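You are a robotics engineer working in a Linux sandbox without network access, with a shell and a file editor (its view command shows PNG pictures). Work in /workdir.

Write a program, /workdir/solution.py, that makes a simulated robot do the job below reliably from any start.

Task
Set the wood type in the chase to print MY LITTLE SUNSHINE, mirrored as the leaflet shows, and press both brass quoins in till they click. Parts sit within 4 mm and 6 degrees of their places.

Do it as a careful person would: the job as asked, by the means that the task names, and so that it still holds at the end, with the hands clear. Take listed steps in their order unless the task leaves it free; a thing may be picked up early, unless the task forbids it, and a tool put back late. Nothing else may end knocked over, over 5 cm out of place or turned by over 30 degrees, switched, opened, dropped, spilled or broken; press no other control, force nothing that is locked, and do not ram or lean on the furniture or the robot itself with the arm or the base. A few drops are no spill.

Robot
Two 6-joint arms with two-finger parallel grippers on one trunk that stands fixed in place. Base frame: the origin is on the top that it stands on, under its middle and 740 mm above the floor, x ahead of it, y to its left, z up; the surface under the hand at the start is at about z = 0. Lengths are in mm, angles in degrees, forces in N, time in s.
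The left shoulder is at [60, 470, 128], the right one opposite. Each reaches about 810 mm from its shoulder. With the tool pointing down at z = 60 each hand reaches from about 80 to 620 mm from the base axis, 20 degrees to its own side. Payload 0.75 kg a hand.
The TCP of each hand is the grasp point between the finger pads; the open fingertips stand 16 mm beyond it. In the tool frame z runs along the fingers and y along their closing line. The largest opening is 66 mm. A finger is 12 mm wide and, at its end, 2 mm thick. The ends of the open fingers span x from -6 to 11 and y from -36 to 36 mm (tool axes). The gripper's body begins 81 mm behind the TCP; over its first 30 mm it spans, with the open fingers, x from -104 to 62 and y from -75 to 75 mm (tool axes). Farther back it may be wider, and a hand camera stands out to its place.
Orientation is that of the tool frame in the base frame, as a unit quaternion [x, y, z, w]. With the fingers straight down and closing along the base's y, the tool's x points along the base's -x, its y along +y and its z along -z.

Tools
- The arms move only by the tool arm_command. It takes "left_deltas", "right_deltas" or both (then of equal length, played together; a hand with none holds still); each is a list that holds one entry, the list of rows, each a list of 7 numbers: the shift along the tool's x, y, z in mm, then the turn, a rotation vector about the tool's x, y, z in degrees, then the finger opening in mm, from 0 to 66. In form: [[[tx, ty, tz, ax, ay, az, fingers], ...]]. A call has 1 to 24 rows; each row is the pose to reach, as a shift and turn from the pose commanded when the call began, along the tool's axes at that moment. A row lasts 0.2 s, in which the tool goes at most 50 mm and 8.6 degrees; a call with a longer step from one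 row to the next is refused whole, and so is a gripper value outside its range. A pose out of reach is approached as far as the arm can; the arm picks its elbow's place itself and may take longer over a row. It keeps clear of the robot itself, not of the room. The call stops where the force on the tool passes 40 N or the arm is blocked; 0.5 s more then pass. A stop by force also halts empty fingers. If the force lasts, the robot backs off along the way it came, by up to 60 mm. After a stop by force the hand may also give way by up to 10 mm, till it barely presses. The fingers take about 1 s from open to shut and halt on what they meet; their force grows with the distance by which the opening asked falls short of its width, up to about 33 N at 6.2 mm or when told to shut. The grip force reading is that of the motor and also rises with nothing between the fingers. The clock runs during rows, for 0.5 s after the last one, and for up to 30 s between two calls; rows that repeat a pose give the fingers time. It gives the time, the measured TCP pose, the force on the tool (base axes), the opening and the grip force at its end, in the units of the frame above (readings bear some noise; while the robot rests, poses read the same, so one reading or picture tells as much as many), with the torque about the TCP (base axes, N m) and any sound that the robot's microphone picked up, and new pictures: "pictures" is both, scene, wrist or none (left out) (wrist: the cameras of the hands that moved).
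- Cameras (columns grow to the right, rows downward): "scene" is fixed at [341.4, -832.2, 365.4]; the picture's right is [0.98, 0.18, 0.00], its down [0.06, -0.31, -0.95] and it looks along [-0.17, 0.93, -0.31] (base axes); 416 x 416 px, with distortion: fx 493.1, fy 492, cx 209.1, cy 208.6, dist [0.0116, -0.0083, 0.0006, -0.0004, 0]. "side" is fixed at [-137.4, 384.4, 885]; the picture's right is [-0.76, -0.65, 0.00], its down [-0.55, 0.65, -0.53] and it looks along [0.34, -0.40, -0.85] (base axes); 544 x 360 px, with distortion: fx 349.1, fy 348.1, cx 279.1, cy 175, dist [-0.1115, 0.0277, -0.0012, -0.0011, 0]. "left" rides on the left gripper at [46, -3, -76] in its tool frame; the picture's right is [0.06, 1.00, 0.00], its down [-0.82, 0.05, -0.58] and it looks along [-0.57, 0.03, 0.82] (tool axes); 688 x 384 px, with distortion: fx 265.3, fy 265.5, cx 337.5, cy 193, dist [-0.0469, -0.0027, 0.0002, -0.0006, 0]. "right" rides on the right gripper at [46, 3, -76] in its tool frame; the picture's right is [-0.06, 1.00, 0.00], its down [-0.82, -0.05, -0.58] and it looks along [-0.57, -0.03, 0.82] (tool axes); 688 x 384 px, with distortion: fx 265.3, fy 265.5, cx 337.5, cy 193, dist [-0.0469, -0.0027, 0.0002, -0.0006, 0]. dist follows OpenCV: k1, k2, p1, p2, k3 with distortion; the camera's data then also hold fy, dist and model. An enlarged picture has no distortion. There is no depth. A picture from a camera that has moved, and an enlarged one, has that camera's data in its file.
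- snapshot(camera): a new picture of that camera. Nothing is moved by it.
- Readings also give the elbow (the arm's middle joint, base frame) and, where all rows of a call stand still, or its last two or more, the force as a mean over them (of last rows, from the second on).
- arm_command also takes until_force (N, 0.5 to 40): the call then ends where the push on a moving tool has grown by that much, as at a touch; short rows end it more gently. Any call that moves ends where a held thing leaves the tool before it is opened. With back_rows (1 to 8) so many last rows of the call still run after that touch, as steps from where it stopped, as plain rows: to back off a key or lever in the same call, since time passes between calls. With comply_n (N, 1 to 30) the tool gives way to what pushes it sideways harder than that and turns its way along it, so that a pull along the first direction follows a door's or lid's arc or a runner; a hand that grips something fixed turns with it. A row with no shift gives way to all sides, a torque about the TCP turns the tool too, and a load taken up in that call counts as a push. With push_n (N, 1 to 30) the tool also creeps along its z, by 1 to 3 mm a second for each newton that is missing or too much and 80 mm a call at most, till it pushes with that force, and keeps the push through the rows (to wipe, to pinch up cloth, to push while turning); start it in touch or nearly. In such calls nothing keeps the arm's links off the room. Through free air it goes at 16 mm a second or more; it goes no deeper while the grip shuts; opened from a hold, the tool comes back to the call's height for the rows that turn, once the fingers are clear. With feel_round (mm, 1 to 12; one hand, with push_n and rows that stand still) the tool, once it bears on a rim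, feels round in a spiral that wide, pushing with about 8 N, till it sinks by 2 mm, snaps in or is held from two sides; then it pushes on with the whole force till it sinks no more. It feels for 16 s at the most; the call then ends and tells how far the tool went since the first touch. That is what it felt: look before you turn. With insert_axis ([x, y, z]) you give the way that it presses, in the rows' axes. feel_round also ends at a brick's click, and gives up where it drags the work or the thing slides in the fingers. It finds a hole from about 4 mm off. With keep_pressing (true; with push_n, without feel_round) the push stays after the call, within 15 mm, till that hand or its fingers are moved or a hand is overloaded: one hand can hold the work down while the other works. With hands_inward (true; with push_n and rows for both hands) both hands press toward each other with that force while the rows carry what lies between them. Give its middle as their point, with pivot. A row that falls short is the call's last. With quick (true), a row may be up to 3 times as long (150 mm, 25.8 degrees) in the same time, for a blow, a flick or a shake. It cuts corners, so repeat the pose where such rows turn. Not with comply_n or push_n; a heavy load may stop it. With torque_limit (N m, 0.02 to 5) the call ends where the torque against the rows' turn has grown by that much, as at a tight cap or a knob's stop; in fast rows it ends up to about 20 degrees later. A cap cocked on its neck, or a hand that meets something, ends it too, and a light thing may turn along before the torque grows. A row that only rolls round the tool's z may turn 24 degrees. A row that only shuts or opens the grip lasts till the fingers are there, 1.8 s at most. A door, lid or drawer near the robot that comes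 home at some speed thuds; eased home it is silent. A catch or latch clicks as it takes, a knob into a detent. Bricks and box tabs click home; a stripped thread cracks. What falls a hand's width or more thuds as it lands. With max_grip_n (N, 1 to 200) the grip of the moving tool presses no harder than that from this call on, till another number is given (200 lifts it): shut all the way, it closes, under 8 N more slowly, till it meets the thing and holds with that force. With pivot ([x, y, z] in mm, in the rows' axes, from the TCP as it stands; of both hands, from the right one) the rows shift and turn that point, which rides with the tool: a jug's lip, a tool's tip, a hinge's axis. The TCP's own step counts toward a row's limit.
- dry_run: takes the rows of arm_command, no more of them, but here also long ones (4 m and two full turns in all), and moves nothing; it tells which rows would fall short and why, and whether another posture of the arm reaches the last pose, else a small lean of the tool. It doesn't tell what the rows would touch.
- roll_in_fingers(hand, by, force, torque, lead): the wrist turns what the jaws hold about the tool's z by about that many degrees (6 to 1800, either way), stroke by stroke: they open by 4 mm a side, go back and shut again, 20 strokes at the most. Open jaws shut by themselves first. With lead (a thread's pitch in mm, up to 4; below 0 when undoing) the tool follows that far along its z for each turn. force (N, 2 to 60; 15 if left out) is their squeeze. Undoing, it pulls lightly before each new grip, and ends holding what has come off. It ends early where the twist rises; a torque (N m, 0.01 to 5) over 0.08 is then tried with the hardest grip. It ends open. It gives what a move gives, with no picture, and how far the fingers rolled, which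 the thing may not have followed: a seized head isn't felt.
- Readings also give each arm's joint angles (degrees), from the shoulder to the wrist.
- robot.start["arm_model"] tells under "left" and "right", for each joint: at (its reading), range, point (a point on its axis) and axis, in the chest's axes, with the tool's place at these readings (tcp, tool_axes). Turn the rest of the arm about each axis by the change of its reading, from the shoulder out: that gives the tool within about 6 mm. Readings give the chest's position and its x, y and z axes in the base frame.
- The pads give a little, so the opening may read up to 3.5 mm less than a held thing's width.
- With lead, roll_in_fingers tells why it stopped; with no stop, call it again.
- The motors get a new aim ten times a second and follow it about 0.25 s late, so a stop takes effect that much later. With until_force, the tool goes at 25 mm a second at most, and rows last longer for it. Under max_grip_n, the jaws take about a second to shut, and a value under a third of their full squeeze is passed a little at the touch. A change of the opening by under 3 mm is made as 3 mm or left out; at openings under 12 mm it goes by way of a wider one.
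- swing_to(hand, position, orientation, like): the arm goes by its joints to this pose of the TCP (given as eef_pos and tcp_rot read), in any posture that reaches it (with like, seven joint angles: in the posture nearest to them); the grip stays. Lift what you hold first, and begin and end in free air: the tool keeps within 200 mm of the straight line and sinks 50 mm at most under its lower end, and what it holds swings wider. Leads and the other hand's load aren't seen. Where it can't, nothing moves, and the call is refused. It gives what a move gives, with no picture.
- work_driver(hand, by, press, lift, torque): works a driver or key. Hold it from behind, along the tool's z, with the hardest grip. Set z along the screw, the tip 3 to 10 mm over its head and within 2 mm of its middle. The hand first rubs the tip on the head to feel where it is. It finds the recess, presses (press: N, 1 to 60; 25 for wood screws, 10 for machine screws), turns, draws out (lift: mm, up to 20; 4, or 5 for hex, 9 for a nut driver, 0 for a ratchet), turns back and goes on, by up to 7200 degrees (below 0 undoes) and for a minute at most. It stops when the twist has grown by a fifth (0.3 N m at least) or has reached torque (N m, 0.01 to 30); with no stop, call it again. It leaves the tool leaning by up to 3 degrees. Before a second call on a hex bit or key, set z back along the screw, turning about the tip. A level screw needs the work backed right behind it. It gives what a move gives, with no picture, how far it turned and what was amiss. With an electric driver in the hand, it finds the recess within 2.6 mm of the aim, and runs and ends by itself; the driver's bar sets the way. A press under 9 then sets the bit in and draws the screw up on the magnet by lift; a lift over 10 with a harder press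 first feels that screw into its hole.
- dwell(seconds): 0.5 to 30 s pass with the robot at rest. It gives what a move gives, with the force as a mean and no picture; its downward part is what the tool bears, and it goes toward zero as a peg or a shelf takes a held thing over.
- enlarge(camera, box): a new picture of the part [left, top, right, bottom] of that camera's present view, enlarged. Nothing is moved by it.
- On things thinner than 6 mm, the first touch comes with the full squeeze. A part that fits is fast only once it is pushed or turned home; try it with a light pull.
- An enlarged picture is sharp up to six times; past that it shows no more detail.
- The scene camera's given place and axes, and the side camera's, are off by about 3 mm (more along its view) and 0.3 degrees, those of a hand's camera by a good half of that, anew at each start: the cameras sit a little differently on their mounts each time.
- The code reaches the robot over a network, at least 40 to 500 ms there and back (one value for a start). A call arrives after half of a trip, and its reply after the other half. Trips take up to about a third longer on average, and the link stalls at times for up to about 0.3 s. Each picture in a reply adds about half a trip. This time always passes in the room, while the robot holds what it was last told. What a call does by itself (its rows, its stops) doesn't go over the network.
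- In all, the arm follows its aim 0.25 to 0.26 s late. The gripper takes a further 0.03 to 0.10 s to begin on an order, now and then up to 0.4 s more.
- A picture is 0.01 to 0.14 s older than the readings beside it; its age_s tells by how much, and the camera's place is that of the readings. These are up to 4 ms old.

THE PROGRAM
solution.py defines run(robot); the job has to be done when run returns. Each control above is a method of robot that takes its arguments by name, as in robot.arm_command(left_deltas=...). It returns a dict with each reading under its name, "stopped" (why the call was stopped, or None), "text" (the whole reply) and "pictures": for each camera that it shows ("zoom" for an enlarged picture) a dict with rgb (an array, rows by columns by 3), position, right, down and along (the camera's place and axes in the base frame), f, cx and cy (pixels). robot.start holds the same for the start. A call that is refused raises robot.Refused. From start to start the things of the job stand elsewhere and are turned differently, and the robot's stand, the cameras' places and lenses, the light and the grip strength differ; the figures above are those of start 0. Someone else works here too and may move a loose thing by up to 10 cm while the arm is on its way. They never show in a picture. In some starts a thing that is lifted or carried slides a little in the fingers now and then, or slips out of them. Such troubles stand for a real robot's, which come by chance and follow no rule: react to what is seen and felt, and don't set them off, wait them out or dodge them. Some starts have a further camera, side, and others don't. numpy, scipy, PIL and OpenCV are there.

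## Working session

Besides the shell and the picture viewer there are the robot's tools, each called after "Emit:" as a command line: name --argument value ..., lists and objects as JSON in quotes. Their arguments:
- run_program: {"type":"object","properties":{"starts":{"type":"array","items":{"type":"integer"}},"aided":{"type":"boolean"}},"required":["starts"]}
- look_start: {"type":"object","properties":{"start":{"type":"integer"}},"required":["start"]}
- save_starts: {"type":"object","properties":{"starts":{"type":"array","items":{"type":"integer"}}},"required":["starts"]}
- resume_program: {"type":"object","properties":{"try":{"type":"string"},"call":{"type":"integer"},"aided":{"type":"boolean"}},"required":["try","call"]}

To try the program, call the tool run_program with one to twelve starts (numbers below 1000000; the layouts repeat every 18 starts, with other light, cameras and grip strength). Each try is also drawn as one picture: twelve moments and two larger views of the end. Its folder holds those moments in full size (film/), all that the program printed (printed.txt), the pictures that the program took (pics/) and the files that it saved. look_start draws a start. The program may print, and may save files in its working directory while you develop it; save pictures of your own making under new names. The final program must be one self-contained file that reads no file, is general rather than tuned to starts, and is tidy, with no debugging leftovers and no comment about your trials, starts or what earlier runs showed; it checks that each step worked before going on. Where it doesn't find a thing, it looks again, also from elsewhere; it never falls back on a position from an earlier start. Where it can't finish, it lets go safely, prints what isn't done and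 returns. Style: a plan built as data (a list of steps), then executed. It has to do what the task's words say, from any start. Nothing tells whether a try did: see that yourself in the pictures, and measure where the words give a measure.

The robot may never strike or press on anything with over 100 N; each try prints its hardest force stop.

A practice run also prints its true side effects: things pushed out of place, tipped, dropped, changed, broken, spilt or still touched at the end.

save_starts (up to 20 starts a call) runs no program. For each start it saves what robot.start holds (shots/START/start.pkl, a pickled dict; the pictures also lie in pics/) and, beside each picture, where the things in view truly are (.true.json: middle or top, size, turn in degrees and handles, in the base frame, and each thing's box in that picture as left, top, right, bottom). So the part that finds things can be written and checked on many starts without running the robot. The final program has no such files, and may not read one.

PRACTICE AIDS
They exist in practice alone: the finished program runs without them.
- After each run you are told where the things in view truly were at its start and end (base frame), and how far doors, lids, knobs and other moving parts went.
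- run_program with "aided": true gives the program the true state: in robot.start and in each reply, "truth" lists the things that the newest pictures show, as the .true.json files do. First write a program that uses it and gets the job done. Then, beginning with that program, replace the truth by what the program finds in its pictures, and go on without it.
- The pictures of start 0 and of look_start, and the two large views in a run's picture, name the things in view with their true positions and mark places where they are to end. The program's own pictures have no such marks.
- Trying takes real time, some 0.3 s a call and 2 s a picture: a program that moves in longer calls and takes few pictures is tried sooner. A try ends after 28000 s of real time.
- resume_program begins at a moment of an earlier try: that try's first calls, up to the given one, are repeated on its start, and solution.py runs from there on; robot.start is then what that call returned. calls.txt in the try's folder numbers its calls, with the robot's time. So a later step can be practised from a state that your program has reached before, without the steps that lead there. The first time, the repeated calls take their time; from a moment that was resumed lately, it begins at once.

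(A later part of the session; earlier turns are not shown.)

```bash
cd /workdir; cat src/f_bench* src/g_look*
```

```text
# ======================================================================================
# The bench: what stands where, and what room there is
# ======================================================================================

MAT_TOP = 7.0
MAT_MIDDLE, MAT_HALF = np.array([67.0, 0]), np.array([155.0, 335.0])      # in the chase's frame
LEAFLET = pose((242, 0, -CHASE_TOP), rot(Y * 32)) @ pose((40, 0, 150)), np.array([40.0, 222, 170])
SEAT = -CHANNEL_DEPTH

# The robot's post and the feet of its arms: pose, half sizes, and a radius that rounds them in x and y.
ROBOT_SOLIDS = [(pose(), (0, 0, 45), 52), (pose(), (0, 0, 110), 38),
                (pose((0, 0, 80), rot(Y * -27)) @ pose(Z * 250), (0, 0, 250), 30)]
POST = [(T, np.add(half, (radius, radius, 0)) * (0.85, 0.85, 1)) for T, half, radius in ROBOT_SOLIDS]
for _y in (-470, 470):
    ROBOT_SOLIDS += [(pose((60, _y, 0)), (0, 0, 18), 112), (pose((60, _y, 0)), (0, 0, 170), 68),
                     (pose((-80, _y, 0)), (75, 55, 65), 0), (pose((0, 1.45 * _y, 0)), (900, 100, 900), 0)]


def part_box(part):
    """The pose and half sizes of a part together with its raised marks."""
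    relief = Z * (part.kind.relief / 2 if part.kind else 0)
    return part.T @ pose(relief), part.half + relief


def overlap(part, other):
    """Whether two parts lie in each other, so that they can't both be there."""
    return box_distance(other.T, other.half, carry(part.T, CORNERS * part.half * 0.5)).min() < 0


def levelled(T):
    """A pose that is all but level, made level."""
    up = T[:3, :3] @ upward(T)
    return pose(T[:3, 3], turn_onto(up, Z) @ T[:3, :3]) if angle(up, Z) < 6 else T


def rested(view, part, levels):
    """A part that lies flat, moved along the line of sight toward the level that it is nearest to."""
    T, half = part_box(part._replace(T=levelled(part.T)))
    rise = min((level - (T[2, 3] - abs(T[2, :3]) @ half) for level in levels), key=abs)
    if abs(T[2, :3]).max() < 0.9999 or abs(rise) > 5:
        return part
    ray = T[:3, 3] - view.eye
    return part._replace(T=shifted(levelled(part.T), 0.8 * rise * ray / ray[2]))


class Bench:
    """The chase, the parts that lie about and those that are set."""

    def __init__(self, chase):
        self.chase = chase
        self.home = chase           # where the chase was first found, which also places the mat and the leaflet
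        self.loose = []
        self.rows = [[] for _ in CHANNELS]

    @property
    def parts(self):
        return self.loose + sum(self.rows, [])

    def forget(self, part):
        self.loose = [other for other in self.loose if other is not part]

    def move_chase(self, chase):
        """Notes that the chase, with all that is set in it, has got to another pose."""
        self.rows = [[part._replace(T=chase @ inv(self.chase) @ part.T) for part in row] for row in self.rows]
        self.chase = chase

    def fixtures(self):
        """The robot, the mat, the leaflet, the chase and the wall behind them."""
        mat = self.home @ pose(np.r_[MAT_MIDDLE, -CHASE_TOP])
        return ROBOT_SOLIDS + [(mat, (*MAT_HALF + 2, MAT_TOP), 0), (self.home @ LEAFLET[0], LEAFLET[1], 0),
                               (*self.chase_box(), 0), (self.home @ pose(X * 500), (100, 900, 900), 0)]

    def chase_box(self):
        return self.chase @ pose(Z * -10), np.array([*CHASE_HALF, 10 + FRAME_LIP])

    def on_chase(self, part):
        return box_distance(*self.chase_box(), part.T[:3, 3] * (1, 1, 0)) < 3

    def distance(self, points, without=None):
        """How far each point is from the table and all that stands on it."""
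        solids = self.fixtures() + [(*part_box(part), 0) for part in self.parts if part is not without]
        T, half, radius = (np.array(column, float) for column in zip(*solids))
        d = abs((points - T[:, None, :3, 3]) @ T[:, :3, :3]) - half[:, None]
        beside = np.linalg.norm(np.maximum(d[..., :2], 0), axis=-1) + np.minimum(d[..., :2].max(-1), 0)
        d = np.stack([beside - radius[:, None], d[..., 2]], -1)
        outside = np.linalg.norm(np.maximum(d, 0), axis=-1) + np.minimum(d.max(-1), 0)
        return np.minimum(outside.min(0), points[:, 2])

    def beyond_mat(self, points):
        """How far points lie outside the mat's outline; below zero on it."""
        return (abs(carry(inv(self.home), points)[..., :2] - MAT_MIDDLE) - MAT_HALF).max(-1)

    def room(self, T, opening, without=None):
        """The room to spare around the hand at T. Off the mat its body keeps above whatever may lie there."""
        points, needs = hand_points(opening)
        points = carry(T, points)
        room = self.distance(points, without) - needs
        off_mat = (needs > 5) & (self.beyond_mat(points) > 20)
        return min(room.min(), (points[off_mat, 2] - 50).min(initial=np.inf))

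    def levels(self, point):
        """The heights on which something may rest near a point."""
        off_chase = (abs(carry(inv(self.chase), point)[:2]) - CHASE_HALF).max()
        off_mat = self.beyond_mat(point)
        off_type = min((np.linalg.norm((part.T[:3, 3] - point)[:2]) for part in sum(self.rows, [])), default=np.inf)
        levels = {0.0: off_mat > -15, MAT_TOP: off_mat < 15 and off_chase > -15, CHASE_TOP: off_chase < 15,
                  CHASE_TOP + SEAT: off_chase < 0, CHASE_TOP + SEAT + 23: off_type < 25}
        return [level for level, possible in levels.items() if possible]

    def blockers(self, point, reach, without=None):
        """The boxes that may hide something near a point, a little smaller than they are."""
        boxes = [part_box(part) for part in self.parts
                 if part is not without and np.linalg.norm(part.T[:3, 3] - point) < reach]
        return [(T, half - 0.3) for T, half in boxes]

    def sites(self, near):
        """Free places on the mat, the roomiest first."""
        xs, ys = (np.arange(middle - half + 30, middle + half - 25, 20) for middle, half in zip(MAT_MIDDLE, MAT_HALF))
        points = carry(self.home, grid(xs, ys, MAT_TOP + 11 - CHASE_TOP).reshape(-1, 3))
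        room = np.minimum((abs(carry(inv(self.chase), points)[:, :2]) - CHASE_HALF).max(1), 60)
        for other in self.loose:
            room = np.minimum(room, np.linalg.norm((points - other.T[:3, 3])[:, :2], axis=1) - 14)
        merit = np.where(room > 24, room - 0.08 * np.linalg.norm(points - near, axis=1), -np.inf)
        while merit.max() > -np.inf:
            best = points[merit.argmax()]
            merit[np.linalg.norm(points - best, axis=1) < 45] = -np.inf
            yield np.r_[best[:2], MAT_TOP]

    def may_hold_parts(self, points):
        """Which points of the table are neither under the leaflet nor under the robot."""
        local = carry(inv(self.home), points)
        free = (local[..., 0] < 238) | (abs(local[..., 1]) > 228)
        for x, y, radius in ((0, 0, 60), (60, 470, 115), (60, -470, 115), (-80, 470, 85), (-80, -470, 85)):
            free &= np.hypot(points[..., 0] - x, points[..., 1] - y) > radius
        return free


def corner_terms(view, points):
    """For a grid of points, the direction of the sharp edges that the picture has there."""
    tones = cv2.GaussianBlur(sample(view.tones, view.project(points)) * TONE_WEIGHTS, (0, 0), 0.7)
    gx, gy = cv2.Sobel(tones, -1, 1, 0, scale=1 / 8), cv2.Sobel(tones, -1, 0, 1, scale=1 / 8)
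    gx, gy = gx - cv2.blur(gx, (9, 9)), gy - cv2.blur(gy, (9, 9))
    terms = np.dstack([(gx * gx).sum(2), (gx * gy).sum(2), (gy * gy).sum(2)])
    return terms / (terms[..., :1] + terms[..., 2:] + np.float32(0.025 ** 2))


def corner_map(terms, free):
    """How much the free surroundings of each point have edges in more than one direction."""
    counted = cv2.erode(free.astype(np.uint8), np.ones((3, 3)))
    a, b, c = cv2.split(cv2.GaussianBlur(terms * counted[..., None], (0, 0), 7))
    return (a + c) / 2 - np.hypot((a - c) / 2, b)


# ======================================================================================
# Getting about, and looking for the parts
# ======================================================================================

TRAVEL_HEIGHT = 48.0        # a hand and its load keep above this on their way
TABLE_X, TABLE_Y = (-80, 580), (-470, 470)


class Unfinished(Exception):
    """A step can't be done."""


class Robot:
    """Both arms over the bench. One works while the other waits at its own side."""

    def __init__(self, robot):
        self.robot = robot
        self.arms = [Arm(robot, "right"), Arm(robot, "left")]
        self.bench = Bench(pose((300, 0, CHASE_TOP)))
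        self.working = None
        self.random = np.random.default_rng(0)

    @staticmethod
    def rest_pose(arm):
        return pose((240, arm.sign * 370, 230), hand_down(0))

    def park(self):
        if self.working:
            self.travel(self.working, self.rest_pose(self.working))
            self.working = None

    def outline(self, arm, T):
        """Points on a hand at T and on its load, and the room that they need."""
        points, needs = hand_points(arm.opening)
        if arm.held:
            points = np.vstack([points, carry(arm.held.T, CORNERS * arm.held.half)])
            needs = np.r_[needs, [2] * len(CORNERS)]
        return carry(T, points), needs

    def raised(self, arm, T):
        """The pose T, raised as far as travel needs."""
        return shifted(T, Z * max(0, TRAVEL_HEIGHT - self.outline(arm, T)[0][:, 2].min()))

    def arc(self, arm, start, goal, arch, straight):
        """Joint places from start to goal on an arch that high, and the least room along them."""
        here, there = arm.tool_pose(start)[:3, 3], arm.tool_pose(goal)[:3, 3]
        count = int(max((np.linalg.norm(there - here) + 2 * arch) / 38, abs(goal - start).max() / 8)) + 2
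        path, room = [], np.inf
        for t in np.arange(1, count + 1) / count:
            q = start + t * (goal - start)
            T = arm.tool_pose(q)
            wanted = here + t * (there - here) + Z * arch * min(1, 4 * t, 4 - 4 * t)
            T[:3, 3] = wanted if straight else np.r_[T[:2, 3], wanted[2]]
            q = arm.joints(T, q)
            if q is None or q[2] < 8 or q[4] > 124 or arm.leeway(q) < min(0, arm.leeway(start)):
                return None, -np.inf
            path.append(q)
            if t < 1:
                points, needs = self.outline(arm, T)
                room = min(room, (self.bench.distance(points) - needs).min())
        return path, room

    def route(self, arm, start, goal):
        """The lowest way from start to goal that has ample room, else the roomiest; None if none has any."""
        best, most = None, -1.0
        for arch, straight in itertools.product((0, 25, 70, 140), (True, False)):
            path, room = self.arc(arm, start, goal, arch, straight)
            if room > most:
                best, most = path, room
            if room > 8:
                break
        return best

    def travel(self, arm, T, grip=None):
        """Takes a hand to a pose in free air, directly or by way of a place above the mat."""
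        if self.working is not arm:
            self.park()
            self.working = arm
        goal = arm.joints(T)
        if goal is None:
            raise Stopped("out of reach")
        path = self.route(arm, arm.q, goal)
        for x, y, roll in itertools.product((250, 170), (220, 120), (arm.q[5], goal[5])):
            if path is None:
                via = np.r_[arm.joints(pose((x, arm.sign * y, 170), hand_down(0)))[:5], roll]
                legs = self.route(arm, arm.q, via), self.route(arm, via, goal)
                path = sum(legs, []) if all(legs) else None
        if path is None:
            raise Stopped("no way with room")
        arm.follow(path, grip, rest=3)

    def look_from(self, arm, T):
        """Takes the open hand to a pose. False if it didn't get there."""
        try:
            self.travel(arm, T, WIDE_OPEN)
        except Stopped:
            self.working.recover()
            return False
        return True

    def fits(self, arm, T, opening=WIDE_OPEN, without=None, room=0.0):
        """The joints for a pose that the arm reaches and that has room for the hand, or None."""
        if np.linalg.norm(carry(T, arm.chain.wrist) - arm.chain.shoulder) > arm.chain.span:
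            return None
        return arm.reach(T) if self.bench.room(T, opening, without) > room else None

    def effort(self, arm, q):
        """About the seconds that it takes an arm to get to these joints."""
        return abs(q - arm.q).max() / 40 + 3 * (self.working not in (None, arm))

    def look_over(self, point, height=75):
        """Brings a hand camera above a point, from another side each time. Gives the arm that is there."""
        options = []
        for arm, yaw in itertools.product(self.arms, range(-90, 181, 90)):
            T = pose(point - hand_down(yaw) @ (-10, 0, height), hand_down(yaw))
            q = self.fits(arm, T, room=10) if arm.sign * T[1, 3] > -140 else None
            if q is not None:
                options.append((self.effort(arm, q), arm, T))
        for _, arm, T in sorted(options, key=lambda option: option[0]):
            if self.look_from(arm, T):
                yield arm

    # ---------------------------------------------------------------- the chase as gauge

    def find_chase(self):
        for x, y in ((190, 60), (110, 160), (280, 120), (190, 200)):
            for arm in self.arms:
                arm.swing(arm.joints(pose((x, arm.sign * y, 250), hand_down(0, 10))))
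                self.working = arm
                self.robot.dwell(seconds=0.5)
                seen = sight_chase(arm.snapshot())
                if seen:
                    return on_table(seen.T)
                arm.swing(arm.joints(self.rest_pose(arm)))
        raise Unfinished("the chase wasn't found")

    def gauge_poses(self, arm, count):
        """Postures, as unlike as may be, from which the hand camera sees the chase."""
        options = []
        corners = carry(self.bench.chase, grid(np.linspace(-50, 50, 3), np.linspace(-105, 105, 7), 0).reshape(-1, 3))
        for yaw, toward, aside, distance in itertools.product(range(-135, 181, 45), (-30, 0, 25), (-25, 0, 25), (130, 230)):
            R = rot(X * toward * arm.sign) @ rot(Y * aside) @ hand_down(yaw)
            T = pose(self.bench.chase[:3, 3] - R @ [-0.12 * distance, 0, distance], R)
            if arm.sign * T[1, 3] > -90 and arm.expect(T).shows(corners).mean() > 0.7:
                q = self.fits(arm, T, room=50)
                if q is not None and q[2] > 35:
                    options.append((q, T))
        joints = np.array([q for q, _ in options]) / [15, 15, 20, 25, 25, 110]
        chosen = [int(np.linalg.norm(joints - joints.mean(0), axis=1).argmin())]
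        while len(chosen) < min(count, len(options)):
            chosen.append(int(np.linalg.norm(joints[:, None] - joints[chosen], axis=-1).min(1).argmax()))
        return [options[i][1] for i in sorted(chosen, key=lambda i: joints[i, 5])]

    def calibrate(self):
        """Finds the chase, and learns from pictures of it where both hands truly are."""
        for arm in self.arms:
            arm.swing(arm.joints(self.rest_pose(arm)))
        self.bench = Bench(self.find_chase())
        gauge = Gauge(self.arms, self.bench.chase)
        for count in (10, 16):
            for arm in sorted(self.arms, key=lambda arm: arm is not self.working):
                for T in self.gauge_poses(arm, count):
                    if self.look_from(arm, T):
                        view = arm.snapshot()
                        seen = sight_chase(view)
                        if seen:
                            gauge.add(arm, view, seen)
            misfits = gauge.solve()
            self.bench = Bench(gauge.chase)
            agreeing = [record[0] for record, misfit in zip(gauge.records, misfits) if misfit < 1.5]
            if min(agreeing.count(arm) for arm in self.arms) >= 7:
                return
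        raise Unfinished("the pictures of the chase don't agree")

    # ---------------------------------------------------------------- the parts

    def observe(self, arm, point, known=None, reach=10):
        """Enlarges a place and notes the part that is there. It replaces the known one, if one is given."""
        bench, view = self.bench, arm.zoom(point, 2 * reach + 50)
        view.blockers = [box for box in bench.blockers(point, 60, known) if np.linalg.norm(box[0][:3, 3] - point) > 14]
        part = read_part(view, point, reach, bench.levels(point))
        if part and part.kind is None and np.linalg.norm((part.T[:3, 3] - point)[:2]) > 0.6 * reach:
            again = read_part(view, part.T[:3, 3], 8, bench.levels(part.T[:3, 3]))
            part = again if again and (again.kind or again.share > part.share) else part
        if known and known.kind and not (part and part.kind):
            again = same_part(view, known, reach)
            part = again if again and again.share > max(0.66, part.share - 0.25 if part else 0) else part
        elif known and part and part.kind is None:
            part = same_box(known, part) or part
        bench.forget(known)
        if part is None or any(overlap(part, other) for other in sum(bench.rows, [])):
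            return None, view
        part = rested(view, part, bench.levels(part.T[:3, 3]))
        if part.kind is None and any(other.kind and overlap(part, other) for other in bench.loose):
            return None, view
        bench.loose = [other for other in bench.loose if not overlap(part, other)] + [part]
        return part, view

    def scan(self, arm, doubt):
        """Examines all that may be a part in the hand camera's view.

        With a doubt of 1 the chase is searched too, with 2 also the parts that have a name."""
        bench, view = self.bench, arm.snapshot()
        points = grid(np.arange(*TABLE_X, 1.5), np.arange(*TABLE_Y, 1.5), 15)
        free = bench.may_hold_parts(points) & (unit(view.eye - points)[..., 2] > 0.55)
        free[free] = view.shows(points[free], 0.025)
        if not free.any():
            return
        rows, columns = (slice(max(at.min() - 10, 0), at.max() + 10) for at in free.nonzero())
        points, free = points[rows, columns], free[rows, columns]
        terms, tried = corner_terms(view, points), np.zeros(free.shape, bool)
        explained = [part_box(part) for part in sum(bench.rows, []) + bench.loose * (doubt < 2) if part.kind]
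        explained += [bench.chase_box()] * (doubt < 1) + POST
        for _ in range(25):
            for T, half in explained:
                free &= ~box_hides(T, half + 3, view.eye, view.eye + 1.2 * (points - view.eye))
            explained, corners = [], corner_map(terms, free)
            corners[tried | (corners < cv2.dilate(corners, np.ones((7, 7))))] = 0
            best = np.unravel_index(corners.argmax(), corners.shape)
            if corners[best] < 0.18:
                break
            tried |= np.linalg.norm(points - points[best], axis=-1) < 14
            if view.shows(points[best] + 11 * CORNERS).mean() > 0.7:
                part, _ = self.observe(arm, points[best], reach=16)
                explained = [part_box(part)] if part else []

    def survey(self, done, near=None, doubt=0):
        """Looks over the table, the mat first, or only around a point, till done() says so."""
        cells = grid(np.arange(*TABLE_X, 25), np.arange(*TABLE_Y, 25), 15).reshape(-1, 3)
        cells = cells[self.bench.may_hold_parts(cells)]
        if near is None:
            wanted = np.exp(-np.maximum(self.bench.beyond_mat(cells), 0) / 120)
        else:
            wanted = np.exp(-(np.linalg.norm(cells - near, axis=1) / 110) ** 2) * 4
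        options = []
        for x, y, yaw in itertools.product(np.arange(-10, 480, 70) + 70 * self.random.random(),
                                           np.arange(-20, 400, 90) + 40 * self.random.random(), range(-90, 181, 90)):
            for arm in self.arms:
                T = pose((x, arm.sign * y, 150), hand_down(yaw, 10))
                q = self.fits(arm, T, room=15)
                if q is not None:
                    view = arm.expect(T)
                    view.blockers = POST
                    seen = view.shows(cells[:, None] + 16 * CORNERS[1::2]).all(1)
                    options.append((arm, T, q, seen & (unit(view.eye - cells)[:, 2] > 0.66)))
        while options and not done():
            merits = [wanted[seen].sum() / (6 + self.effort(arm, q)) for arm, _, q, seen in options]
            arm, T, _, seen = options.pop(np.argmax(merits))
            if wanted[seen].sum() < 1.5:
                break
            if self.look_from(arm, T):
                wanted[seen] = 0
                self.scan(arm, doubt)

    def side_view(self, box, sides, used):
        """An arm, a pose and a new line of sight that show some of these sides of a box; or None."""
        middle, options, choices = box.T[:3, 3], [], []
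        for heading, height in itertools.product(range(0, 360, 30), (42, 58)):
            way = rot(Z * heading) @ rot(Y * -height) @ X
            gain = sum(np.clip((way @ side - 0.3) / 0.3, 0, 1) for side in sides)
            if gain > 0.3 and all(angle(way, other) > 15 for other in used):
                for arm, pitch, aside, distance in itertools.product(self.arms, (0, -20), (0, -40, 40), (200, 160)):
                    R = hand_down(heading + 180 + aside, pitch)
                    options.append((gain, arm, pose(middle + distance * way - R @ arm.mount[:3, 3], R), way))
        blockers = self.bench.blockers(middle, 80, box) + [(self.bench.home @ LEAFLET[0], LEAFLET[1])] + POST
        for gain, arm, T, way in sorted(options, key=lambda option: -option[0]):
            view = arm.expect(T)
            view.blockers = blockers
            if len(choices) < 30 and arm.sign * T[1, 3] > -120:
                q = self.fits(arm, T, room=12) if view.shows(carry(box.T, CORNERS * box.half)).mean() > 0.8 else None
                if q is not None:
                    choices.append((gain / (6 + self.effort(arm, q)), (arm, T, way)))
        return max(choices, key=lambda choice: choice[0], default=(0, None))[1]

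    def identify(self, box):
        """Looks at the sides of a box till its marks show. Gives what is there, and whether all sides are bare."""
        up = upward(box.T)
        sides = [box.T[:3, :3] @ side for side in SIDES if side @ up == 0]
        used = []
        while sides and len(used) < 7 and (choice := self.side_view(box, sides, used)):
            arm, T, way = choice
            used.append(way)
            if self.look_from(arm, T):
                box, view = self.observe(arm, box.T[:3, 3], box)
                if box is None or box.kind:
                    return box, False
                sides = [side for side in sides if not is_bare(view, box, side)]
        return box, not sides
```

```bash
cd /workdir; cat src/h_job*
```

```text
# ======================================================================================
# Choosing moves
# ======================================================================================

GRIP_HEIGHT = 12.5              # of the fingers' ends above the foot of a part that stands
LEANS = (-13, 13, -19, 19, -25, 25, -31, 31)      # of a hand that has no room to come straight down

# One handling of a part: the tool's pose in the part's frame, the opening, and where it goes.
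Move = namedtuple("Move", "arm grasp opening site")


def grasps(part, leans):
    """Tool poses in a part's frame: across a level axis, leaning about it by these angles."""
    up = upward(part.T)
    standing = up[2] > 0.5
    tip = up * max(0, (GRIP_HEIGHT if standing else 9) - abs(up) @ part.half)
    for lean, across in itertools.product(leans, SIDES):
        if across @ up == 0:
            # On a narrow block the fingers keep off the side that goes against its neighbour.
            aside = -X * max(0, 8.5 - part.half[0]) * (standing and across[1] != 0)
            along = -rot(across * lean) @ up
            R = np.column_stack([np.cross(across, along), across, along])
            yield pose(tip + aside - R @ FINGERTIP, R)


def width_held(part, grasp):
    return 2 * abs(grasp[:3, 1]) @ part_box(part)[1]


def hover(T):
    """The pose from which the hand looks at what it is to take at T."""
    return shifted(T @ pose(-Z * 38), Z * 22)


def resting(part, up, site, yaw):
    """The pose of a part that rests at a site with its axis up on top."""
    turn = next(turn for turn in CUBE_TURNS if turn[2] @ up > 0.5)
    middle, half = part_box(part._replace(T=pose()))
    return pose(site + Z * (abs(up) @ half), rot(Z * yaw) @ turn) @ inv(middle)


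def strain(q):
    """A cost for postures with the elbow nearly straight."""
    return max(0, 50 - q[2]) / 10


class Planner(Robot):
    """Finds the grasps and sites by which a part can get to its slot."""

    def __init__(self, robot):
        super().__init__(robot)
        self.failures = []          # the arm and the pose of each taking or laying down that went wrong

    def shunned(self, arm, T):
        """Whether an arm has failed twice at a pose."""
        return sum(other is arm and (apart(T, at) < 10).all() for other, at in self.failures) > 1

    def can_leave(self, arm, T):
        """Whether a hand at T can rise from there, and can draw back to look."""
        return arm.reach(shifted(T, Z * 48)) is not None and self.fits(arm, hover(T)) is not None

    def holds(self, part, leans):
        """The ways in which an arm can take a part: the cost, the joints and the move so far."""
        for grasp in grasps(part, leans):
            T, width = part.T @ grasp, width_held(part, grasp)
            for spare in (12, 6):
                if all(self.bench.room(at, width + spare, part) > 0 for at in (T, shifted(T, Z * 18))):
                    for arm in self.arms:
                        q = arm.reach(T) if arm.sign * T[1, 3] > -140 and not self.shunned(arm, T) else None
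                        if q is not None and self.can_leave(arm, T):
                            cost = self.effort(arm, q) + (12 - spare) / 2 + strain(q)
                            yield cost, q, Move(arm, grasp, width + spare, None)
                    break

    def tipping_holds(self, part):
        """The holds that allow a quarter turn. The hand can lean farther to its camera's side than to the other."""
        up = upward(part.T)
        return [hold for hold in self.holds(part, (-55, -49, -41, -35, 35, 41, 49, 55))
                if (up @ hold[2].grasp[:3, 0] > 0) == (angle(-up, hold[2].grasp[:3, 2]) < 45)]

    def direct_move(self, part, slot):
        """The best way to take a standing part straight to its slot, or None."""
        options = []
        if part.T[2, 2] > 0.97:
            for cost, q, move in self.holds(part, [0]):
                if abs(move.grasp[1, 1]) > 0.5:
                    there = [move.arm.reach(shifted(slot @ move.grasp, Z * height)) for height in (0, 42)]
                    if all(joints is not None for joints in there):
                        options.append((cost + abs(there[0] - q).max() / 40 + 2 * strain(there[1]), move))
        return min(options, key=lambda option: option[0], default=(0, None))[1]

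    def interim_move(self, part, near, holds, ups, goes_on=lambda part: True):
        """A move to a free site, with one of these axes up, after which goes_on holds for the part."""
        holds, loose = list(holds), self.bench.loose
        self.bench.forget(part)
        try:
            for site in itertools.islice(self.bench.sites(near), 14):
                options = []
                for (cost, q, move), up, yaw in itertools.product(holds, ups, range(0, 360, 30)):
                    if up @ move.grasp[:3, 2] < -0.5 and abs(up @ move.grasp[:3, 1]) < 0.2:
                        T = resting(part, up, site, yaw)
                        there = self.fits(move.arm, T @ move.grasp, move.opening, room=1)
                        if there is not None and move.arm.sign * site[1] > -140:
                            options.append((cost + abs(there - q).max() / 40 + strain(there), move._replace(site=T)))
                for _, move in sorted(options, key=lambda option: option[0])[:8]:
                    T = move.site @ move.grasp
                    if self.can_leave(move.arm, T) and not self.shunned(move.arm, T) and goes_on(part._replace(T=move.site)):
                        return move
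        finally:
            self.bench.loose = loose
        return None

    def shift_move(self, part):
        """A move that takes a part to a free site just as it lies."""
        holds = self.holds(part, (0, *LEANS))
        return self.interim_move(part, part.T[:3, 3], holds, [upward(part.T)])

    def tip_move(self, part):
        """A move that lays a part on another of its sides."""
        ups = [side for side in SIDES if side @ upward(part.T) == 0]
        return self.interim_move(part, part.T[:3, 3], self.tipping_holds(part), ups)

    def next_move(self, part, slot):
        """The move that brings a part nearer to its slot: straight there, stood up first, or handed on."""
        up, near = upward(part.T), (part.T[:3, 3] + slot[:3, 3]) / 2

        def can_set(part):
            return self.direct_move(part, slot) is not None

        def righting(part):
            return [hold for hold in self.tipping_holds(part) if hold[2].grasp[2, 2] < 0]

        if up[2] > 0.5:
            return (self.direct_move(part, slot)
                    or self.interim_move(part, near, self.holds(part, [0]), [Z], can_set)
                    or self.interim_move(part, near, self.holds(part, LEANS), [Z], can_set)
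                    or self.shift_move(part))
        if up[2] < -0.5:
            return self.tip_move(part) or self.shift_move(part)
        return (self.interim_move(part, near, righting(part), [Z], can_set)
                or self.interim_move(part, near, righting(part), [Z])
                or self.interim_move(part, near, self.holds(part, (0, -20, 20)), [up], righting)
                or self.shift_move(part))
```

```bash
cd /workdir; cat src/i_job*; cat dev/wrap.py
```

```text
# ======================================================================================
# The job
# ======================================================================================

ROWS = [["M", "Y", "blank", "L", "I", "T", "T", "L", "E", "quoin"],
        ["S", "U", "N", "S", "H", "I", "N", "E", "heart", "quoin"]]
NEEDED = Counter(sum(ROWS, []))
SPARES = Counter(name for name in SHAPES if name not in NEEDED)
IN_ROW = rot(Z * -90)           # a set part's axes in the chase: the top of its letter points away
GRIP_FORCE = 22
PRESS_FORCES, PRESS_OPENING = (12, 17, 22, 27, 27), 12


class Job(Planner):
    """Sets the type and locks it."""

    def __init__(self, robot):
        super().__init__(robot)
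        self.lost_at = None         # where a part was last missed or dropped
        self.puzzles = []           # boxes whose marks didn't show, each with whether all its sides are bare
        self.clicked = set()

    # ---------------------------------------------------------------- stock

    def missing(self, wanted=NEEDED):
        return wanted - Counter(part.kind.name for part in self.bench.parts if part.kind)

    def take_stock(self):
        self.survey(lambda: len(self.bench.parts) >= (NEEDED + SPARES).total())
        self.identify_all()

    def identify_all(self):
        """Names the boxes that have no name yet, for as long as parts are missing."""
        while self.missing():
            boxes = [box for box in self.bench.loose
                     if box.kind is None and not any(overlap(box, other) for other, _ in self.puzzles)]
            if not boxes:
                return
            box, bare = self.identify(min(boxes, key=lambda box: box.T[1, 3] * -self.working.sign))
            blank = bare and self.missing()["blank"] and same_shape(box, KINDS["blank"])
            if blank:
                self.bench.forget(box)
                self.bench.loose.append(blank)
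            elif box and box.kind is None:
                self.puzzles.append((box, bare))

    def turn_puzzles(self, found):
        """Lays the boxes whose marks don't show where they can be seen from all sides, or on another side."""
        puzzles, self.puzzles = self.puzzles, []
        for box in self.bench.loose:
            for puzzle, bare in puzzles:
                if box.kind is None and overlap(box, puzzle):
                    move = (bare and self.tip_move(box)) or self.shift_move(box)
                    if move and self.handle(box, move) and found():
                        return

    def find(self, name, near):
        """A loose part of that name: one that stands if there is one, else the nearest. Searches if need be."""

        def known():
            return [part for part in self.bench.loose if part.kind is KINDS[name]]

        def found():
            if not known():
                self.identify_all()
            return bool(known())

        for doubt in (1, 1, 2, 2):
            if not found() and self.lost_at is not None:
                self.survey(found, self.lost_at, doubt)
            if not found() and not self.missing(SPARES):
                self.turn_puzzles(found)
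            if not found():
                self.survey(found, None, doubt)
            if not found() and doubt > 1:
                self.turn_puzzles(found)
        if not found():
            raise Unfinished(f"no {name} was found")
        return min(known(), key=lambda part: np.linalg.norm(part.T[:3, 3] - near) - 500 * part.T[2, 2])

    # ---------------------------------------------------------------- handling

    def handle(self, part, move, row=None):
        """Carries out a move, to its site or into a row. False if it didn't get that far."""
        goal = part.T @ move.grasp
        try:
            if self.pick(part, move):
                if move.site is None:
                    self.insert(move, row)
                else:
                    goal = move.site @ move.grasp
                    self.put_down(move)
                return True
        except Stopped as stop:
            print(f"A move was stopped and is begun anew: {stop}")
            self.clear_hand()
        self.failures.append((move.arm, goal))
        return False

    def clear_hand(self):
        """Gets the working hand into free air, and lays down what it still holds."""
        arm = self.working
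        for _ in range(3):
            self.lost_at = carry(arm.T, FINGERTIP) * (1, 1, 0)
            arm.recover()
            if not (arm.held and grips(arm, arm.held, inv(arm.held.T))):
                arm.held = None
                return
            self.measure_held(arm)
            grasp = inv(arm.held.T)
            hold = 0, arm.q, Move(arm, grasp, width_held(arm.held, grasp) + 12, None)
            move = self.interim_move(arm.held, arm.T[:3, 3], [hold], SIDES)
            if move:
                with contextlib.suppress(Stopped):
                    return self.put_down(move)
        raise Unfinished("a part couldn't be laid down")

    def pick(self, part, move):
        """Looks at a part once more, takes it and lifts it. False if it wasn't as expected."""
        arm = move.arm
        self.travel(arm, hover(part.T @ move.grasp), WIDE_OPEN)
        seen, _ = self.observe(arm, part.T[:3, 3], part)
        if seen is None or seen.kind is not part.kind:
            self.lost_at = part.T[:3, 3]
            return False
        if part.kind and part.kind.symmetric and seen.T[:3, 0] @ part.T[:3, 0] < 0:
            self.bench.forget(seen)
            seen = seen._replace(T=seen.T @ pose(R=rot(Z * 180)))
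            self.bench.loose.append(seen)
        if (apart(part.T, seen.T) > (7, 12)).any():
            return False
        T = seen.T @ move.grasp
        arm.glide(shifted(T, Z * 18), grip=move.opening)
        arm.settle(shifted(T, Z * 18), (1.5, 1.5, 4), 2)
        arm.glide(T, step=8)
        arm.settle(T, 1.2, 3)
        arm.relax()
        middle = carry(inv(arm.T), seen.T[:3, 3])
        arm.send([arm.aim] * 2, 0, max_grip_n=GRIP_FORCE)
        if not grips(arm, part, move.grasp):
            if part.kind is None:
                self.bench.forget(seen)
            self.let_go(arm, move.opening)
            return False
        self.bench.forget(seen)
        arm.held = seen._replace(T=pose(middle * (1, 0, 1), move.grasp[:3, :3].T))
        arm.glide(shifted(T, Z * 8), self.raised(arm, T), step=12, rest=0)
        return True

    def let_go(self, arm, opening):
        """Opens the fingers and rises clear."""
        arm.relax()
        arm.held = None
        arm.send([arm.aim], opening)
        arm.glide(shifted(arm.T, Z * 14), shifted(arm.T, Z * 55), step=14)

    def measure_held(self, arm):
        """Finds how the part really sits in the fingers."""
        held = arm.held
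        if not grips(arm, held, inv(held.T)):
            raise Stopped("the part has left the fingers")
        view = arm.zoom(carry(arm.T, held.T[:3, 3]), 56)
        view.T = view.mount
        middle, across = held.T[:3, 3], abs(held.T[1, :3]) > 0.7
        boxes = [(rot(Y * turn) @ held.T[:3, :3], held.half, middle[2] + depth)
                 for turn in range(-30, 31, 3) for depth in (-4, 0, 4, 8)]
        guesses = [held.T] + [T for _, T, _ in search_boxes(view, middle, 8, boxes, 3)]
        best = best_fit(view, guesses, held, np.r_[np.where(across, 2, 3), np.where(across, 5, 0.8)])
        if best and best.share + best.match > 0.6:
            arm.held = best

    def put_down(self, move):
        """Carries the held part to its site, sets it down and looks how it came to rest."""
        arm = move.arm
        self.travel(arm, self.raised(arm, move.site @ move.grasp))
        self.measure_held(arm)
        part, T = arm.held._replace(T=move.site), move.site @ inv(arm.held.T)
        if self.fits(arm, T, move.opening, room=-2) is None:
            T = move.site @ move.grasp
            T = shifted(T, Z * (MAT_TOP - carry(T @ arm.held.T, CORNERS * part.half)[:, 2].min()))
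        arm.glide(shifted(T, Z * 5), step=12)
        arm.settle(shifted(T, Z * 5), 2, 2)
        arm.glide(shifted(T, -Z), step=3)
        arm.relax()
        arm.held = None
        self.bench.loose.append(part)
        arm.send([arm.aim], move.opening)
        arm.glide(shifted(T, Z * 18))
        arm.glide(hover(T), step=14, grip=WIDE_OPEN)
        if self.observe(arm, move.site[:3, 3], part, 14)[0] is None:
            self.lost_at = move.site[:3, 3]

    # ---------------------------------------------------------------- the rows

    def next_slot(self, row):
        """A row's next place in the chase's frame, beside the last part as that really stands."""
        parts = self.bench.rows[row]
        play = (inv(self.bench.chase) @ parts[-1].T - tight_slot(row, len(parts) - 1))[1, 3] if parts else 0
        return shifted(tight_slot(row, len(parts)), Y * max(play, -1))

    def follow_chase(self, arm):
        """Looks for the whole chase from where the hand is, and tells whether it has been moved."""
        seen = sight_chase(arm.snapshot())
        moved = seen is not None and (apart(self.bench.chase, on_table(seen.T)) > (2.5, 1.2)).any()
        if moved:
            self.bench.move_chase(on_table(seen.T))
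        return moved

    def see_chase(self, arm):
        """The chase's pose as the hand that holds a part above it sees it."""
        view, chase, T = arm.snapshot(), self.bench.chase, arm.T
        view.blockers = self.bench.blockers(chase[:3, 3], 200)
        view.blockers.append(part_box(arm.held._replace(T=view.tool @ arm.held.T)))
        seen = fit_chase(view, chase, (3, 2.1, 1.5, 1.2), (2, 0.05, 0.5, 0.1, 0.2, 0.5))
        if seen and seen.share > 0.5 and seen.count > 60:
            return seen.T
        arm.glide(shifted(T, Z * 90))
        if self.follow_chase(arm):
            raise Stopped("the chase has been moved")
        arm.glide(T)
        return chase

    def insert(self, move, row):
        """Sets the held part into its row. It goes in on a lean, low edge first, and is swept to that wall."""
        arm, kind, number = move.arm, move.arm.held.kind, len(self.bench.rows[row])
        slot, last, clicks = self.next_slot(row), number == len(ROWS[row]) - 1, arm.clicks
        foot, tight = slot[:3, 3] - Z * kind.half[2], tight_slot(row, number)[1, 3] - slot[1, 3]
        self.travel(arm, self.raised(arm, self.bench.chase @ shifted(slot, Y * 4) @ move.grasp))
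        for side in (1, -1, 1):
            self.measure_held(arm)
            chase = self.see_chase(arm)

            def tool(x, y, z, lean=0):
                placed = pose(foot + (side * x, y, z), rot(Y * side * lean)) @ pose(-foot) @ slot
                return chase @ placed @ inv(arm.held.T)

            arm.glide(tool(-2.5, 4, 28, 6))
            arm.settle(tool(-2.5, 4, 28, 6), (2, 1.5, 3), 3)
            arm.glide(tool(-2.5, 4, 13, 6), step=6)
            y = tight + 1.6 if last else 4
            if last:
                arm.glide(tool(-2.5, tight - 2, 13, 6), step=2)
            arm.settle(tool(-2.5, y, 13, 6), (1.2, 0.7 if last else 1.5, 2.5), 4)
            arm.glide(tool(-2.5, y, 5, 6), tool(3, y, 4, 6), tool(1.5, y, -1.5, 2), tool(0, y, -2), step=2.5)
            if carry(inv(chase) @ arm.T @ arm.held.T, -Z * kind.half[2])[2] < SEAT + 4:
                break
            arm.glide(tool(0, y, 20), tool(0, 4, 34), step=10)
        if not last:
            arm.glide(tool(0, min(tight, 0) - 2.5, -0.5), step=2)
        part = arm.held._replace(T=self.bench.chase @ inv(chase) @ arm.T @ arm.held.T)
        self.let_go(arm, move.opening)
        if last and arm.clicks > clicks:
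            self.clicked.add(row)
        self.check_set(arm, row, part)

    def check_set(self, arm, row, part):
        """Looks whether a part that was let go sits in its row; else it is a loose one again."""
        number = len(self.bench.rows[row])
        for arm in itertools.chain([arm], itertools.islice(self.look_over(part.T[:3, 3]), 2)):
            seen = self.see_in_row(arm, row, number)
            if seen:
                return self.add_to_row(row, seen)
        if self.observe(arm, part.T[:3, 3], reach=14)[0] is None:
            self.lost_at = part.T[:3, 3]

    def add_to_row(self, row, part):
        """Notes a part as set. Those before it have been pushed tight by it."""
        bench = self.bench
        bench.loose = [other for other in bench.loose if not overlap(part, other)]
        bench.rows[row] = [other._replace(T=bench.chase @ tight_slot(row, number))
                           for number, other in enumerate(bench.rows[row])] + [part]

    def see_in_row(self, arm, row, number):
        """The part that belongs in a place of a row, if the hand camera shows it sitting there."""
        bench, kind = self.bench, KINDS[ROWS[row][number]]
        slot = bench.chase @ tight_slot(row, number)
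        if arm.expect(arm.T).shows(carry(slot, CORNERS * kind.half)).mean() < 0.6:
            return None
        view = arm.zoom(slot[:3, 3])
        view.blockers = [box for box in bench.blockers(slot[:3, 3], 70)
                         if np.linalg.norm(box[0][:3, 3] - slot[:3, 3]) > 9] + [bench.chase_box()]
        guesses = [slot @ pose(X * shift) for shift in (0, 2, -2, -4)]
        guesses.append(slot @ pose(match_face(view, slot, kind, 8)[1]))
        part = best_fit(view, guesses, Part(kind, slot, kind.half, 0, 0), (2, 1.5, 1.5, 1.5, 1.5, 2))
        if part and sits(part, slot) and (part.match > LEAST_MATCH if kind.marks else part.share > 0.7):
            return rested(view, part, [CHASE_TOP + SEAT])
        return None

    def set_part(self, row, number):
        """Brings a part into its place in a row, by as many moves as that takes."""
        bench, name = self.bench, ROWS[row][number]
        for _ in range(16):
            slot = bench.chase @ self.next_slot(row)
            part = self.find(name, slot[:3, 3])
            strays = [other for other in bench.loose if other.kind and other is not part and bench.on_chase(other)]
            if sits(part, bench.chase @ tight_slot(row, number)):
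                self.add_to_row(row, part)
            elif move := strays and self.shift_move(strays[0]):
                self.handle(strays[0], move)
            elif move := self.next_move(part, slot):
                self.handle(part, move, row)
            elif self.failures:
                self.failures = []
            else:
                raise Unfinished(f"no hand can take the {name}")
            if len(bench.rows[row]) > number:
                return
        raise Unfinished(f"the {name} didn't go into its place")

    def astray(self):
        """The places (row, number) of the set parts that no picture shows there now."""
        places = [(row, number) for row, parts in enumerate(self.bench.rows) for number in range(len(parts))]
        for arm in itertools.islice(self.look_over(self.bench.chase[:3, 3], 110), 5):
            self.follow_chase(arm)
            places = [place for place in places if not self.see_in_row(arm, *place)]
            if not places:
                break
        return places

    def mend_rows(self):
        """Looks over the set type. From a part on that is out of place, its row is set anew."""
        bench, places = self.bench, self.astray()
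        for row, parts in enumerate(list(bench.rows)):
            wrong = [number for its_row, number in places if its_row == row]
            if wrong:
                bench.rows[row], self.lost_at = parts[:wrong[0]], parts[wrong[0]].T[:3, 3]
                bench.loose += [part for number, part in enumerate(parts) if number > wrong[0] and number not in wrong]
                for number in range(wrong[0], len(parts)):
                    self.set_part(row, number)

    def press_poses(self, top):
        """The arms and poses by which the fingertips bear on a point, one on each side of its row; the best first."""
        options = []
        for arm, yaw in itertools.product(self.arms, (90, 270)):
            R = self.bench.chase[:3, :3] @ hand_down(yaw)
            T = pose(top - R @ FINGERTIP, R)
            q = arm.reach(shifted(T, Z * 45))
            if q is not None:
                options.append((self.effort(arm, q) + 5 * strain(q), arm, T))
        return [option[1:] for option in sorted(options, key=lambda option: option[0])]

    def press_quoin(self, arm, T, row):
        """Presses a quoin down, harder each time, till it clicks. The fingers stand apart, so that it can't tip."""
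        quoin, clicks = self.bench.rows[row][-1], arm.clicks
        self.travel(arm, hover(T), WIDE_OPEN)
        seen = self.see_in_row(arm, row, len(ROWS[row]) - 1) or quoin
        T = shifted(T, (seen.T - quoin.T)[:3, 3] * (1, 1, 0))
        arm.glide(shifted(T, Z * 30), grip=PRESS_OPENING, rest=5)
        arm.glide(shifted(T, Z * 6), step=12)
        arm.settle(shifted(T, Z * 6), (1.2, 1.2, 2), 4)
        arm.glide(shifted(T, -Z * 2), step=3)
        for force in PRESS_FORCES:
            if arm.clicks == clicks:
                arm.press(force, carry(T, FINGERTIP))

    def lock(self, row):
        """Presses a row's quoin in, from another posture each time that it doesn't click."""
        quoin = self.bench.rows[row][-1]
        for arm, T in itertools.islice(itertools.cycle(self.press_poses(carry(quoin.T, Z * quoin.half[2]))), 6):
            if row in self.clicked:
                return
            clicks = arm.clicks
            try:
                self.press_quoin(arm, T, row)
            except Stopped as stop:
                print(f"A press was stopped and is begun anew: {stop}")
            self.working.recover()
            if arm.clicks > clicks:
                self.clicked.add(row)
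        if row not in self.clicked:
            raise Unfinished("the quoin didn't click")

    def proofread(self):
        """Looks over the locked type once more."""
        places = self.astray()
        if places:
            raise Unfinished("not seen in place: " + ", ".join(f"{ROWS[row][n]} in row {row + 1}" for row, n in places))

    def retire(self):
        """Lays down what a hand still holds and takes the hands clear, as far as that can be done."""
        with contextlib.suppress(Unfinished, Stopped, self.robot.Refused):
            if self.working:
                self.clear_hand()
            self.park()


def tight_slot(row, number):
    """A part's pose in the chase's frame when its row is pushed tight."""
    *before, kind = (KINDS[name] for name in ROWS[row][:number + 1])
    along = sum(2 * other.half[0] for other in before) + kind.half[0] - CHASE_INNER_HALF[1]
    return pose((CHANNELS[row][0], along, SEAT + kind.half[2]), IN_ROW)


def sits(part, slot):
    """Whether a part stands down in its channel, the right way round, at a slot or a little before it."""
    offs = [unscrew(inv(slot) @ part.T @ pose(R=rot(Z * turn))) for turn in (0, 180 * part.kind.symmetric)]
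    return any((abs(off + (2, 0, 1, 0, 0, 0)) < (5.5, 3, 5, 5, 5, 5)).all() for off in offs)


def grips(arm, part, grasp):
    """Whether the fingers' opening agrees with the part that they are to hold."""
    return -4.5 < arm.opening - width_held(part, grasp) < 2


def build_plan():
    """The job as a list of steps: what each is called, what does it, and with what."""
    rows = list(enumerate(ROWS))
    return [("find the chase and gauge the arms", Job.calibrate, ()),
            ("find the parts", Job.take_stock, ()),
            *((f"set {name} in row {row + 1}", Job.set_part, (row, number))
              for row, names in rows for number, name in enumerate(names[:-1])),
            ("look over the type", Job.mend_rows, ()),
            *((f"set the quoin of row {row + 1}", Job.set_part, (row, len(names) - 1)) for row, names in rows),
            *((f"press the quoin of row {row + 1} in", Job.lock, (row,)) for row, _ in rows),
            ("proofread", Job.proofread, ()),
            ("take the hands clear", Job.park, ())]


def run(robot):
    job, plan = Job(robot), build_plan()
    for number, (title, action, arguments) in enumerate(plan):
        try:
            action(job, *arguments)
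        except (Unfinished, Stopped, robot.Refused) as trouble:
            job.retire()
            print(f"Not done ({trouble}): " + "; ".join(step[0] for step in plan[number:]))
            return
    print("All steps are done.")


# ---- development wrapper ----
import pickle, time, traceback, os, sys
np.set_printoptions(suppress=True,precision=1,linewidth=220)
class Rec:
    def __init__(s,robot,n=0): s.r=robot; s.start=robot.start; s.Refused=robot.Refused; s.n=n; s.t=0; s.f=open('log.pkl','wb'); s.put('start',{},robot.start)
    def put(s,name,kw,r):
        d={k:v for k,v in r.items() if k not in('truth',)}; d['pictures']={c:{**{k:v for k,v in p.items() if k!='rgb'},'png':cv2.imencode('.jpg',p['rgb'][:,:,::-1],[cv2.IMWRITE_JPEG_QUALITY,97,cv2.IMWRITE_JPEG_SAMPLING_FACTOR,cv2.IMWRITE_JPEG_SAMPLING_FACTOR_444])[1]} for c,p in (r.get('pictures') or {}).items()}
        s.t=r.get('t',s.t)
        pickle.dump(dict(n=s.n,name=name,kw=kw,tag='',r=d,wall=time.time()),s.f); s.f.flush(); s.n+=1
    def note(s,name,**kw): pickle.dump(dict(n=s.n-1,name=name,kw=kw,tag='',r={'pictures':{}},wall=time.time()),s.f); s.f.flush()
    def __getattr__(s,name):
        def f(**kw):
            r=getattr(s.r,name)(**kw); s.put(name,kw,r)
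            if 'left_ft_force' in r: s.last=r
            if r.get('stopped'): say('STOP',r['stopped'])
            extra=[l for l in r.get('text','').split('\n') if not l.startswith(('t:','left_','right_','chest','taken','left joints allow','right joints allow')) and name=='arm_command']
            if extra: say('TEXT',extra)
            return r
        return f
REC=None;DEPTH=[0];TRACE=None
def say(*a):
    if REC: print('%4d %6.1f'%(REC.n-1,REC.t),' '*DEPTH[0],*a,file=TRACE,flush=True)
def sh(x):
    if isinstance(x,Part): return '<%s %s tilt%.0f yaw%.0f h%s s%.2f m%.2f>'%(x.kind and x.kind.name,x.T[:3,3],angle(x.T[:3,2],Z),np.degrees(np.arctan2(x.T[1,1],x.T[0,1])),'' if x.kind else x.half*2,x.share,x.match)
    if isinstance(x,Move): return '<%s ax%s z%s o%.0f site%s>'%(x.arm.side,x.grasp[:3,1],x.grasp[:3,2],x.opening,None if x.site is None else x.site[:3,3])
    if isinstance(x,Arm): return x.side
    if isinstance(x,Kind): return x.name
    if isinstance(x,View): return 'V'
    if isinstance(x,Sighting): return '<S %s s%.2f n%d>'%(unscrew(x.T),x.share,x.count)
    if isinstance(x,np.ndarray) and x.shape==(4,4): return 'T%s'%x[:3,3]
    if isinstance(x,tuple): return '('+' '.join(map(sh,x))+')'
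    if callable(x): return 'f'
    return str(x)
def flat(p): return None if p is None else (p.kind and p.kind.name,p.T,p.half,p.share,p.match)
def trace(cls,name,enter=False,post=None):
    f=getattr(cls,name)
    def g(self,*a,**k):
        if enter: say(name,*map(sh,a))
        DEPTH[0]+=1;t0=time.process_time()
        try: r=f(self,*a,**k)
        finally: DEPTH[0]-=1
        if not enter or r is not None: say(name,*([] if enter else map(sh,a)),'->',sh(r),post(self,r,*a) if post else '','cpu%.1f'%(time.process_time()-t0) if time.process_time()-t0>1 else '')
        return r
    setattr(cls,name,g)
def state(job):
    return dict(arms=[{k:v for k,v in vars(a).items() if k not in('robot','chain','lens','held','reply')}|dict(held=flat(a.held)) for a in job.arms],chase=job.bench.chase,loose=[flat(p) for p in job.bench.loose],rows=[[flat(p) for p in r] for r in job.bench.rows],working=job.working and job.working.side)
def unflat(p): return None if p is None else Part(p[0] and KINDS[p[0]],*p[1:])
def restore(job,st):
    for a,d in zip(job.arms,st['arms']): vars(a).update(d);a.held=unflat(d['held'])
    job.bench.chase=job.bench.home=st['chase'];[setattr(a,'clicks',getattr(a,'clicks',0)) for a in job.arms];job.bench.loose=[unflat(p) for p in st['loose']];job.bench.rows=[[unflat(p) for p in r] for r in st['rows']];job.working=next((a for a in job.arms if a.side==st['working']),None)
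def hook():
    for n in ('set_part','pick','put_down','insert','identify','survey','scan','check_set','lock','lost','let_go','mend_rows','proofread','clear_hand','turn_puzzles'):
        if hasattr(Job,n): trace(Job,n,True)
    for n in ('observe','next_move','shift_move','tip_move','see_in_row','find_chase','follow_chase','astray'): trace(Job,n)
    trace(Job,'see_chase',post=lambda s,r,*a:'d%s'%unscrew(inv(s.bench.chase)@r))
    trace(Job,'measure_held',post=lambda s,r,a:sh(a.held)+' rot%s'%rotvec(a.held.T[:3,:3]@max(CUBE_TURNS,key=lambda t:np.trace(t.T@a.held.T[:3,:3])).T))
    trace(Arm,'settle',post=lambda s,r,T,*a:'off%s'%(carry(s.T,FINGERTIP)-carry(T,FINGERTIP)))
    trace(Arm,'glide',post=lambda s,r,*a:'off%s F%s w%.1f'%(carry(s.T,FINGERTIP)-carry(a[-1],FINGERTIP),np.array(REC.last[s.side+'_ft_force']),s.opening))
    trace(Arm,'press',post=lambda s,r,*a:'tip%s F%s'%(carry(s.T,FINGERTIP),REC.last[s.side+'_ft_force']))
    trace(Arm,'recover',True)
    trace(Gauge,'solve',post=lambda s,r:'\n%s\n%s\n%s'%(unscrew(s.chase),*[a.errors for a in s.arms]))
    f=Arm._view
    def v(self,p):
        r=f(self,p);REC.note('view',T=r.T,mount=r.mount,opening=r.opening,side=self.side,held=flat(self.held),job=state(JOB[0]));return r
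    Arm._view=v
JOB=[None];_init=Job.__init__
_run=run;_plan=build_plan
def run(robot):
    global REC,TRACE,build_plan
    TRACE=open('trace.txt','w')
    first=0
    if RESUME:
        saved=pickle.loads(RESUME[0]);first=RESUME[1];start=saved['start']
        for p in start['pictures'].values(): p['rgb']=np.zeros((384,688,3),np.uint8)
    REC=Rec(robot,saved['n']-1 if RESUME else 0)
    if RESUME: REC.start=start
    keep={k:v for k,v in REC.start.items() if k!='truth'};keep['pictures']={c:{**p,'rgb':None} for c,p in keep['pictures'].items() if c in('left','right')}
    pickle.dump(keep,open('start.pkl','wb'))
    hook()
    def init(self,r):
        _init(self,r);JOB[0]=self
        if RESUME: restore(self,saved['job'])
    Job.__init__=init
    def plan():
        out=[]
        for i,(t,a,args) in list(enumerate(EDIT(_plan())))[first:]:
            def step(job,*args,i=i,t=t,a=a):
                pickle.dump(dict(job=state(job),n=REC.n),open('st%02d.pkl'%i,'wb'));say('=== step',i,t,'wall %.0f'%(time.time()-T0));return a(job,*args)
            out.append((t,step,args))
        return out
    build_plan=plan
    try: _run(REC)
    except Exception: traceback.print_exc(file=TRACE);print(traceback.format_exc()[-900:])
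    say('end wall %.0f'%(time.time()-T0))
    for p in JOB[0].bench.loose: say('loose',sh(p))
T0=time.time();RESUME=None;EDIT=lambda p:p
```

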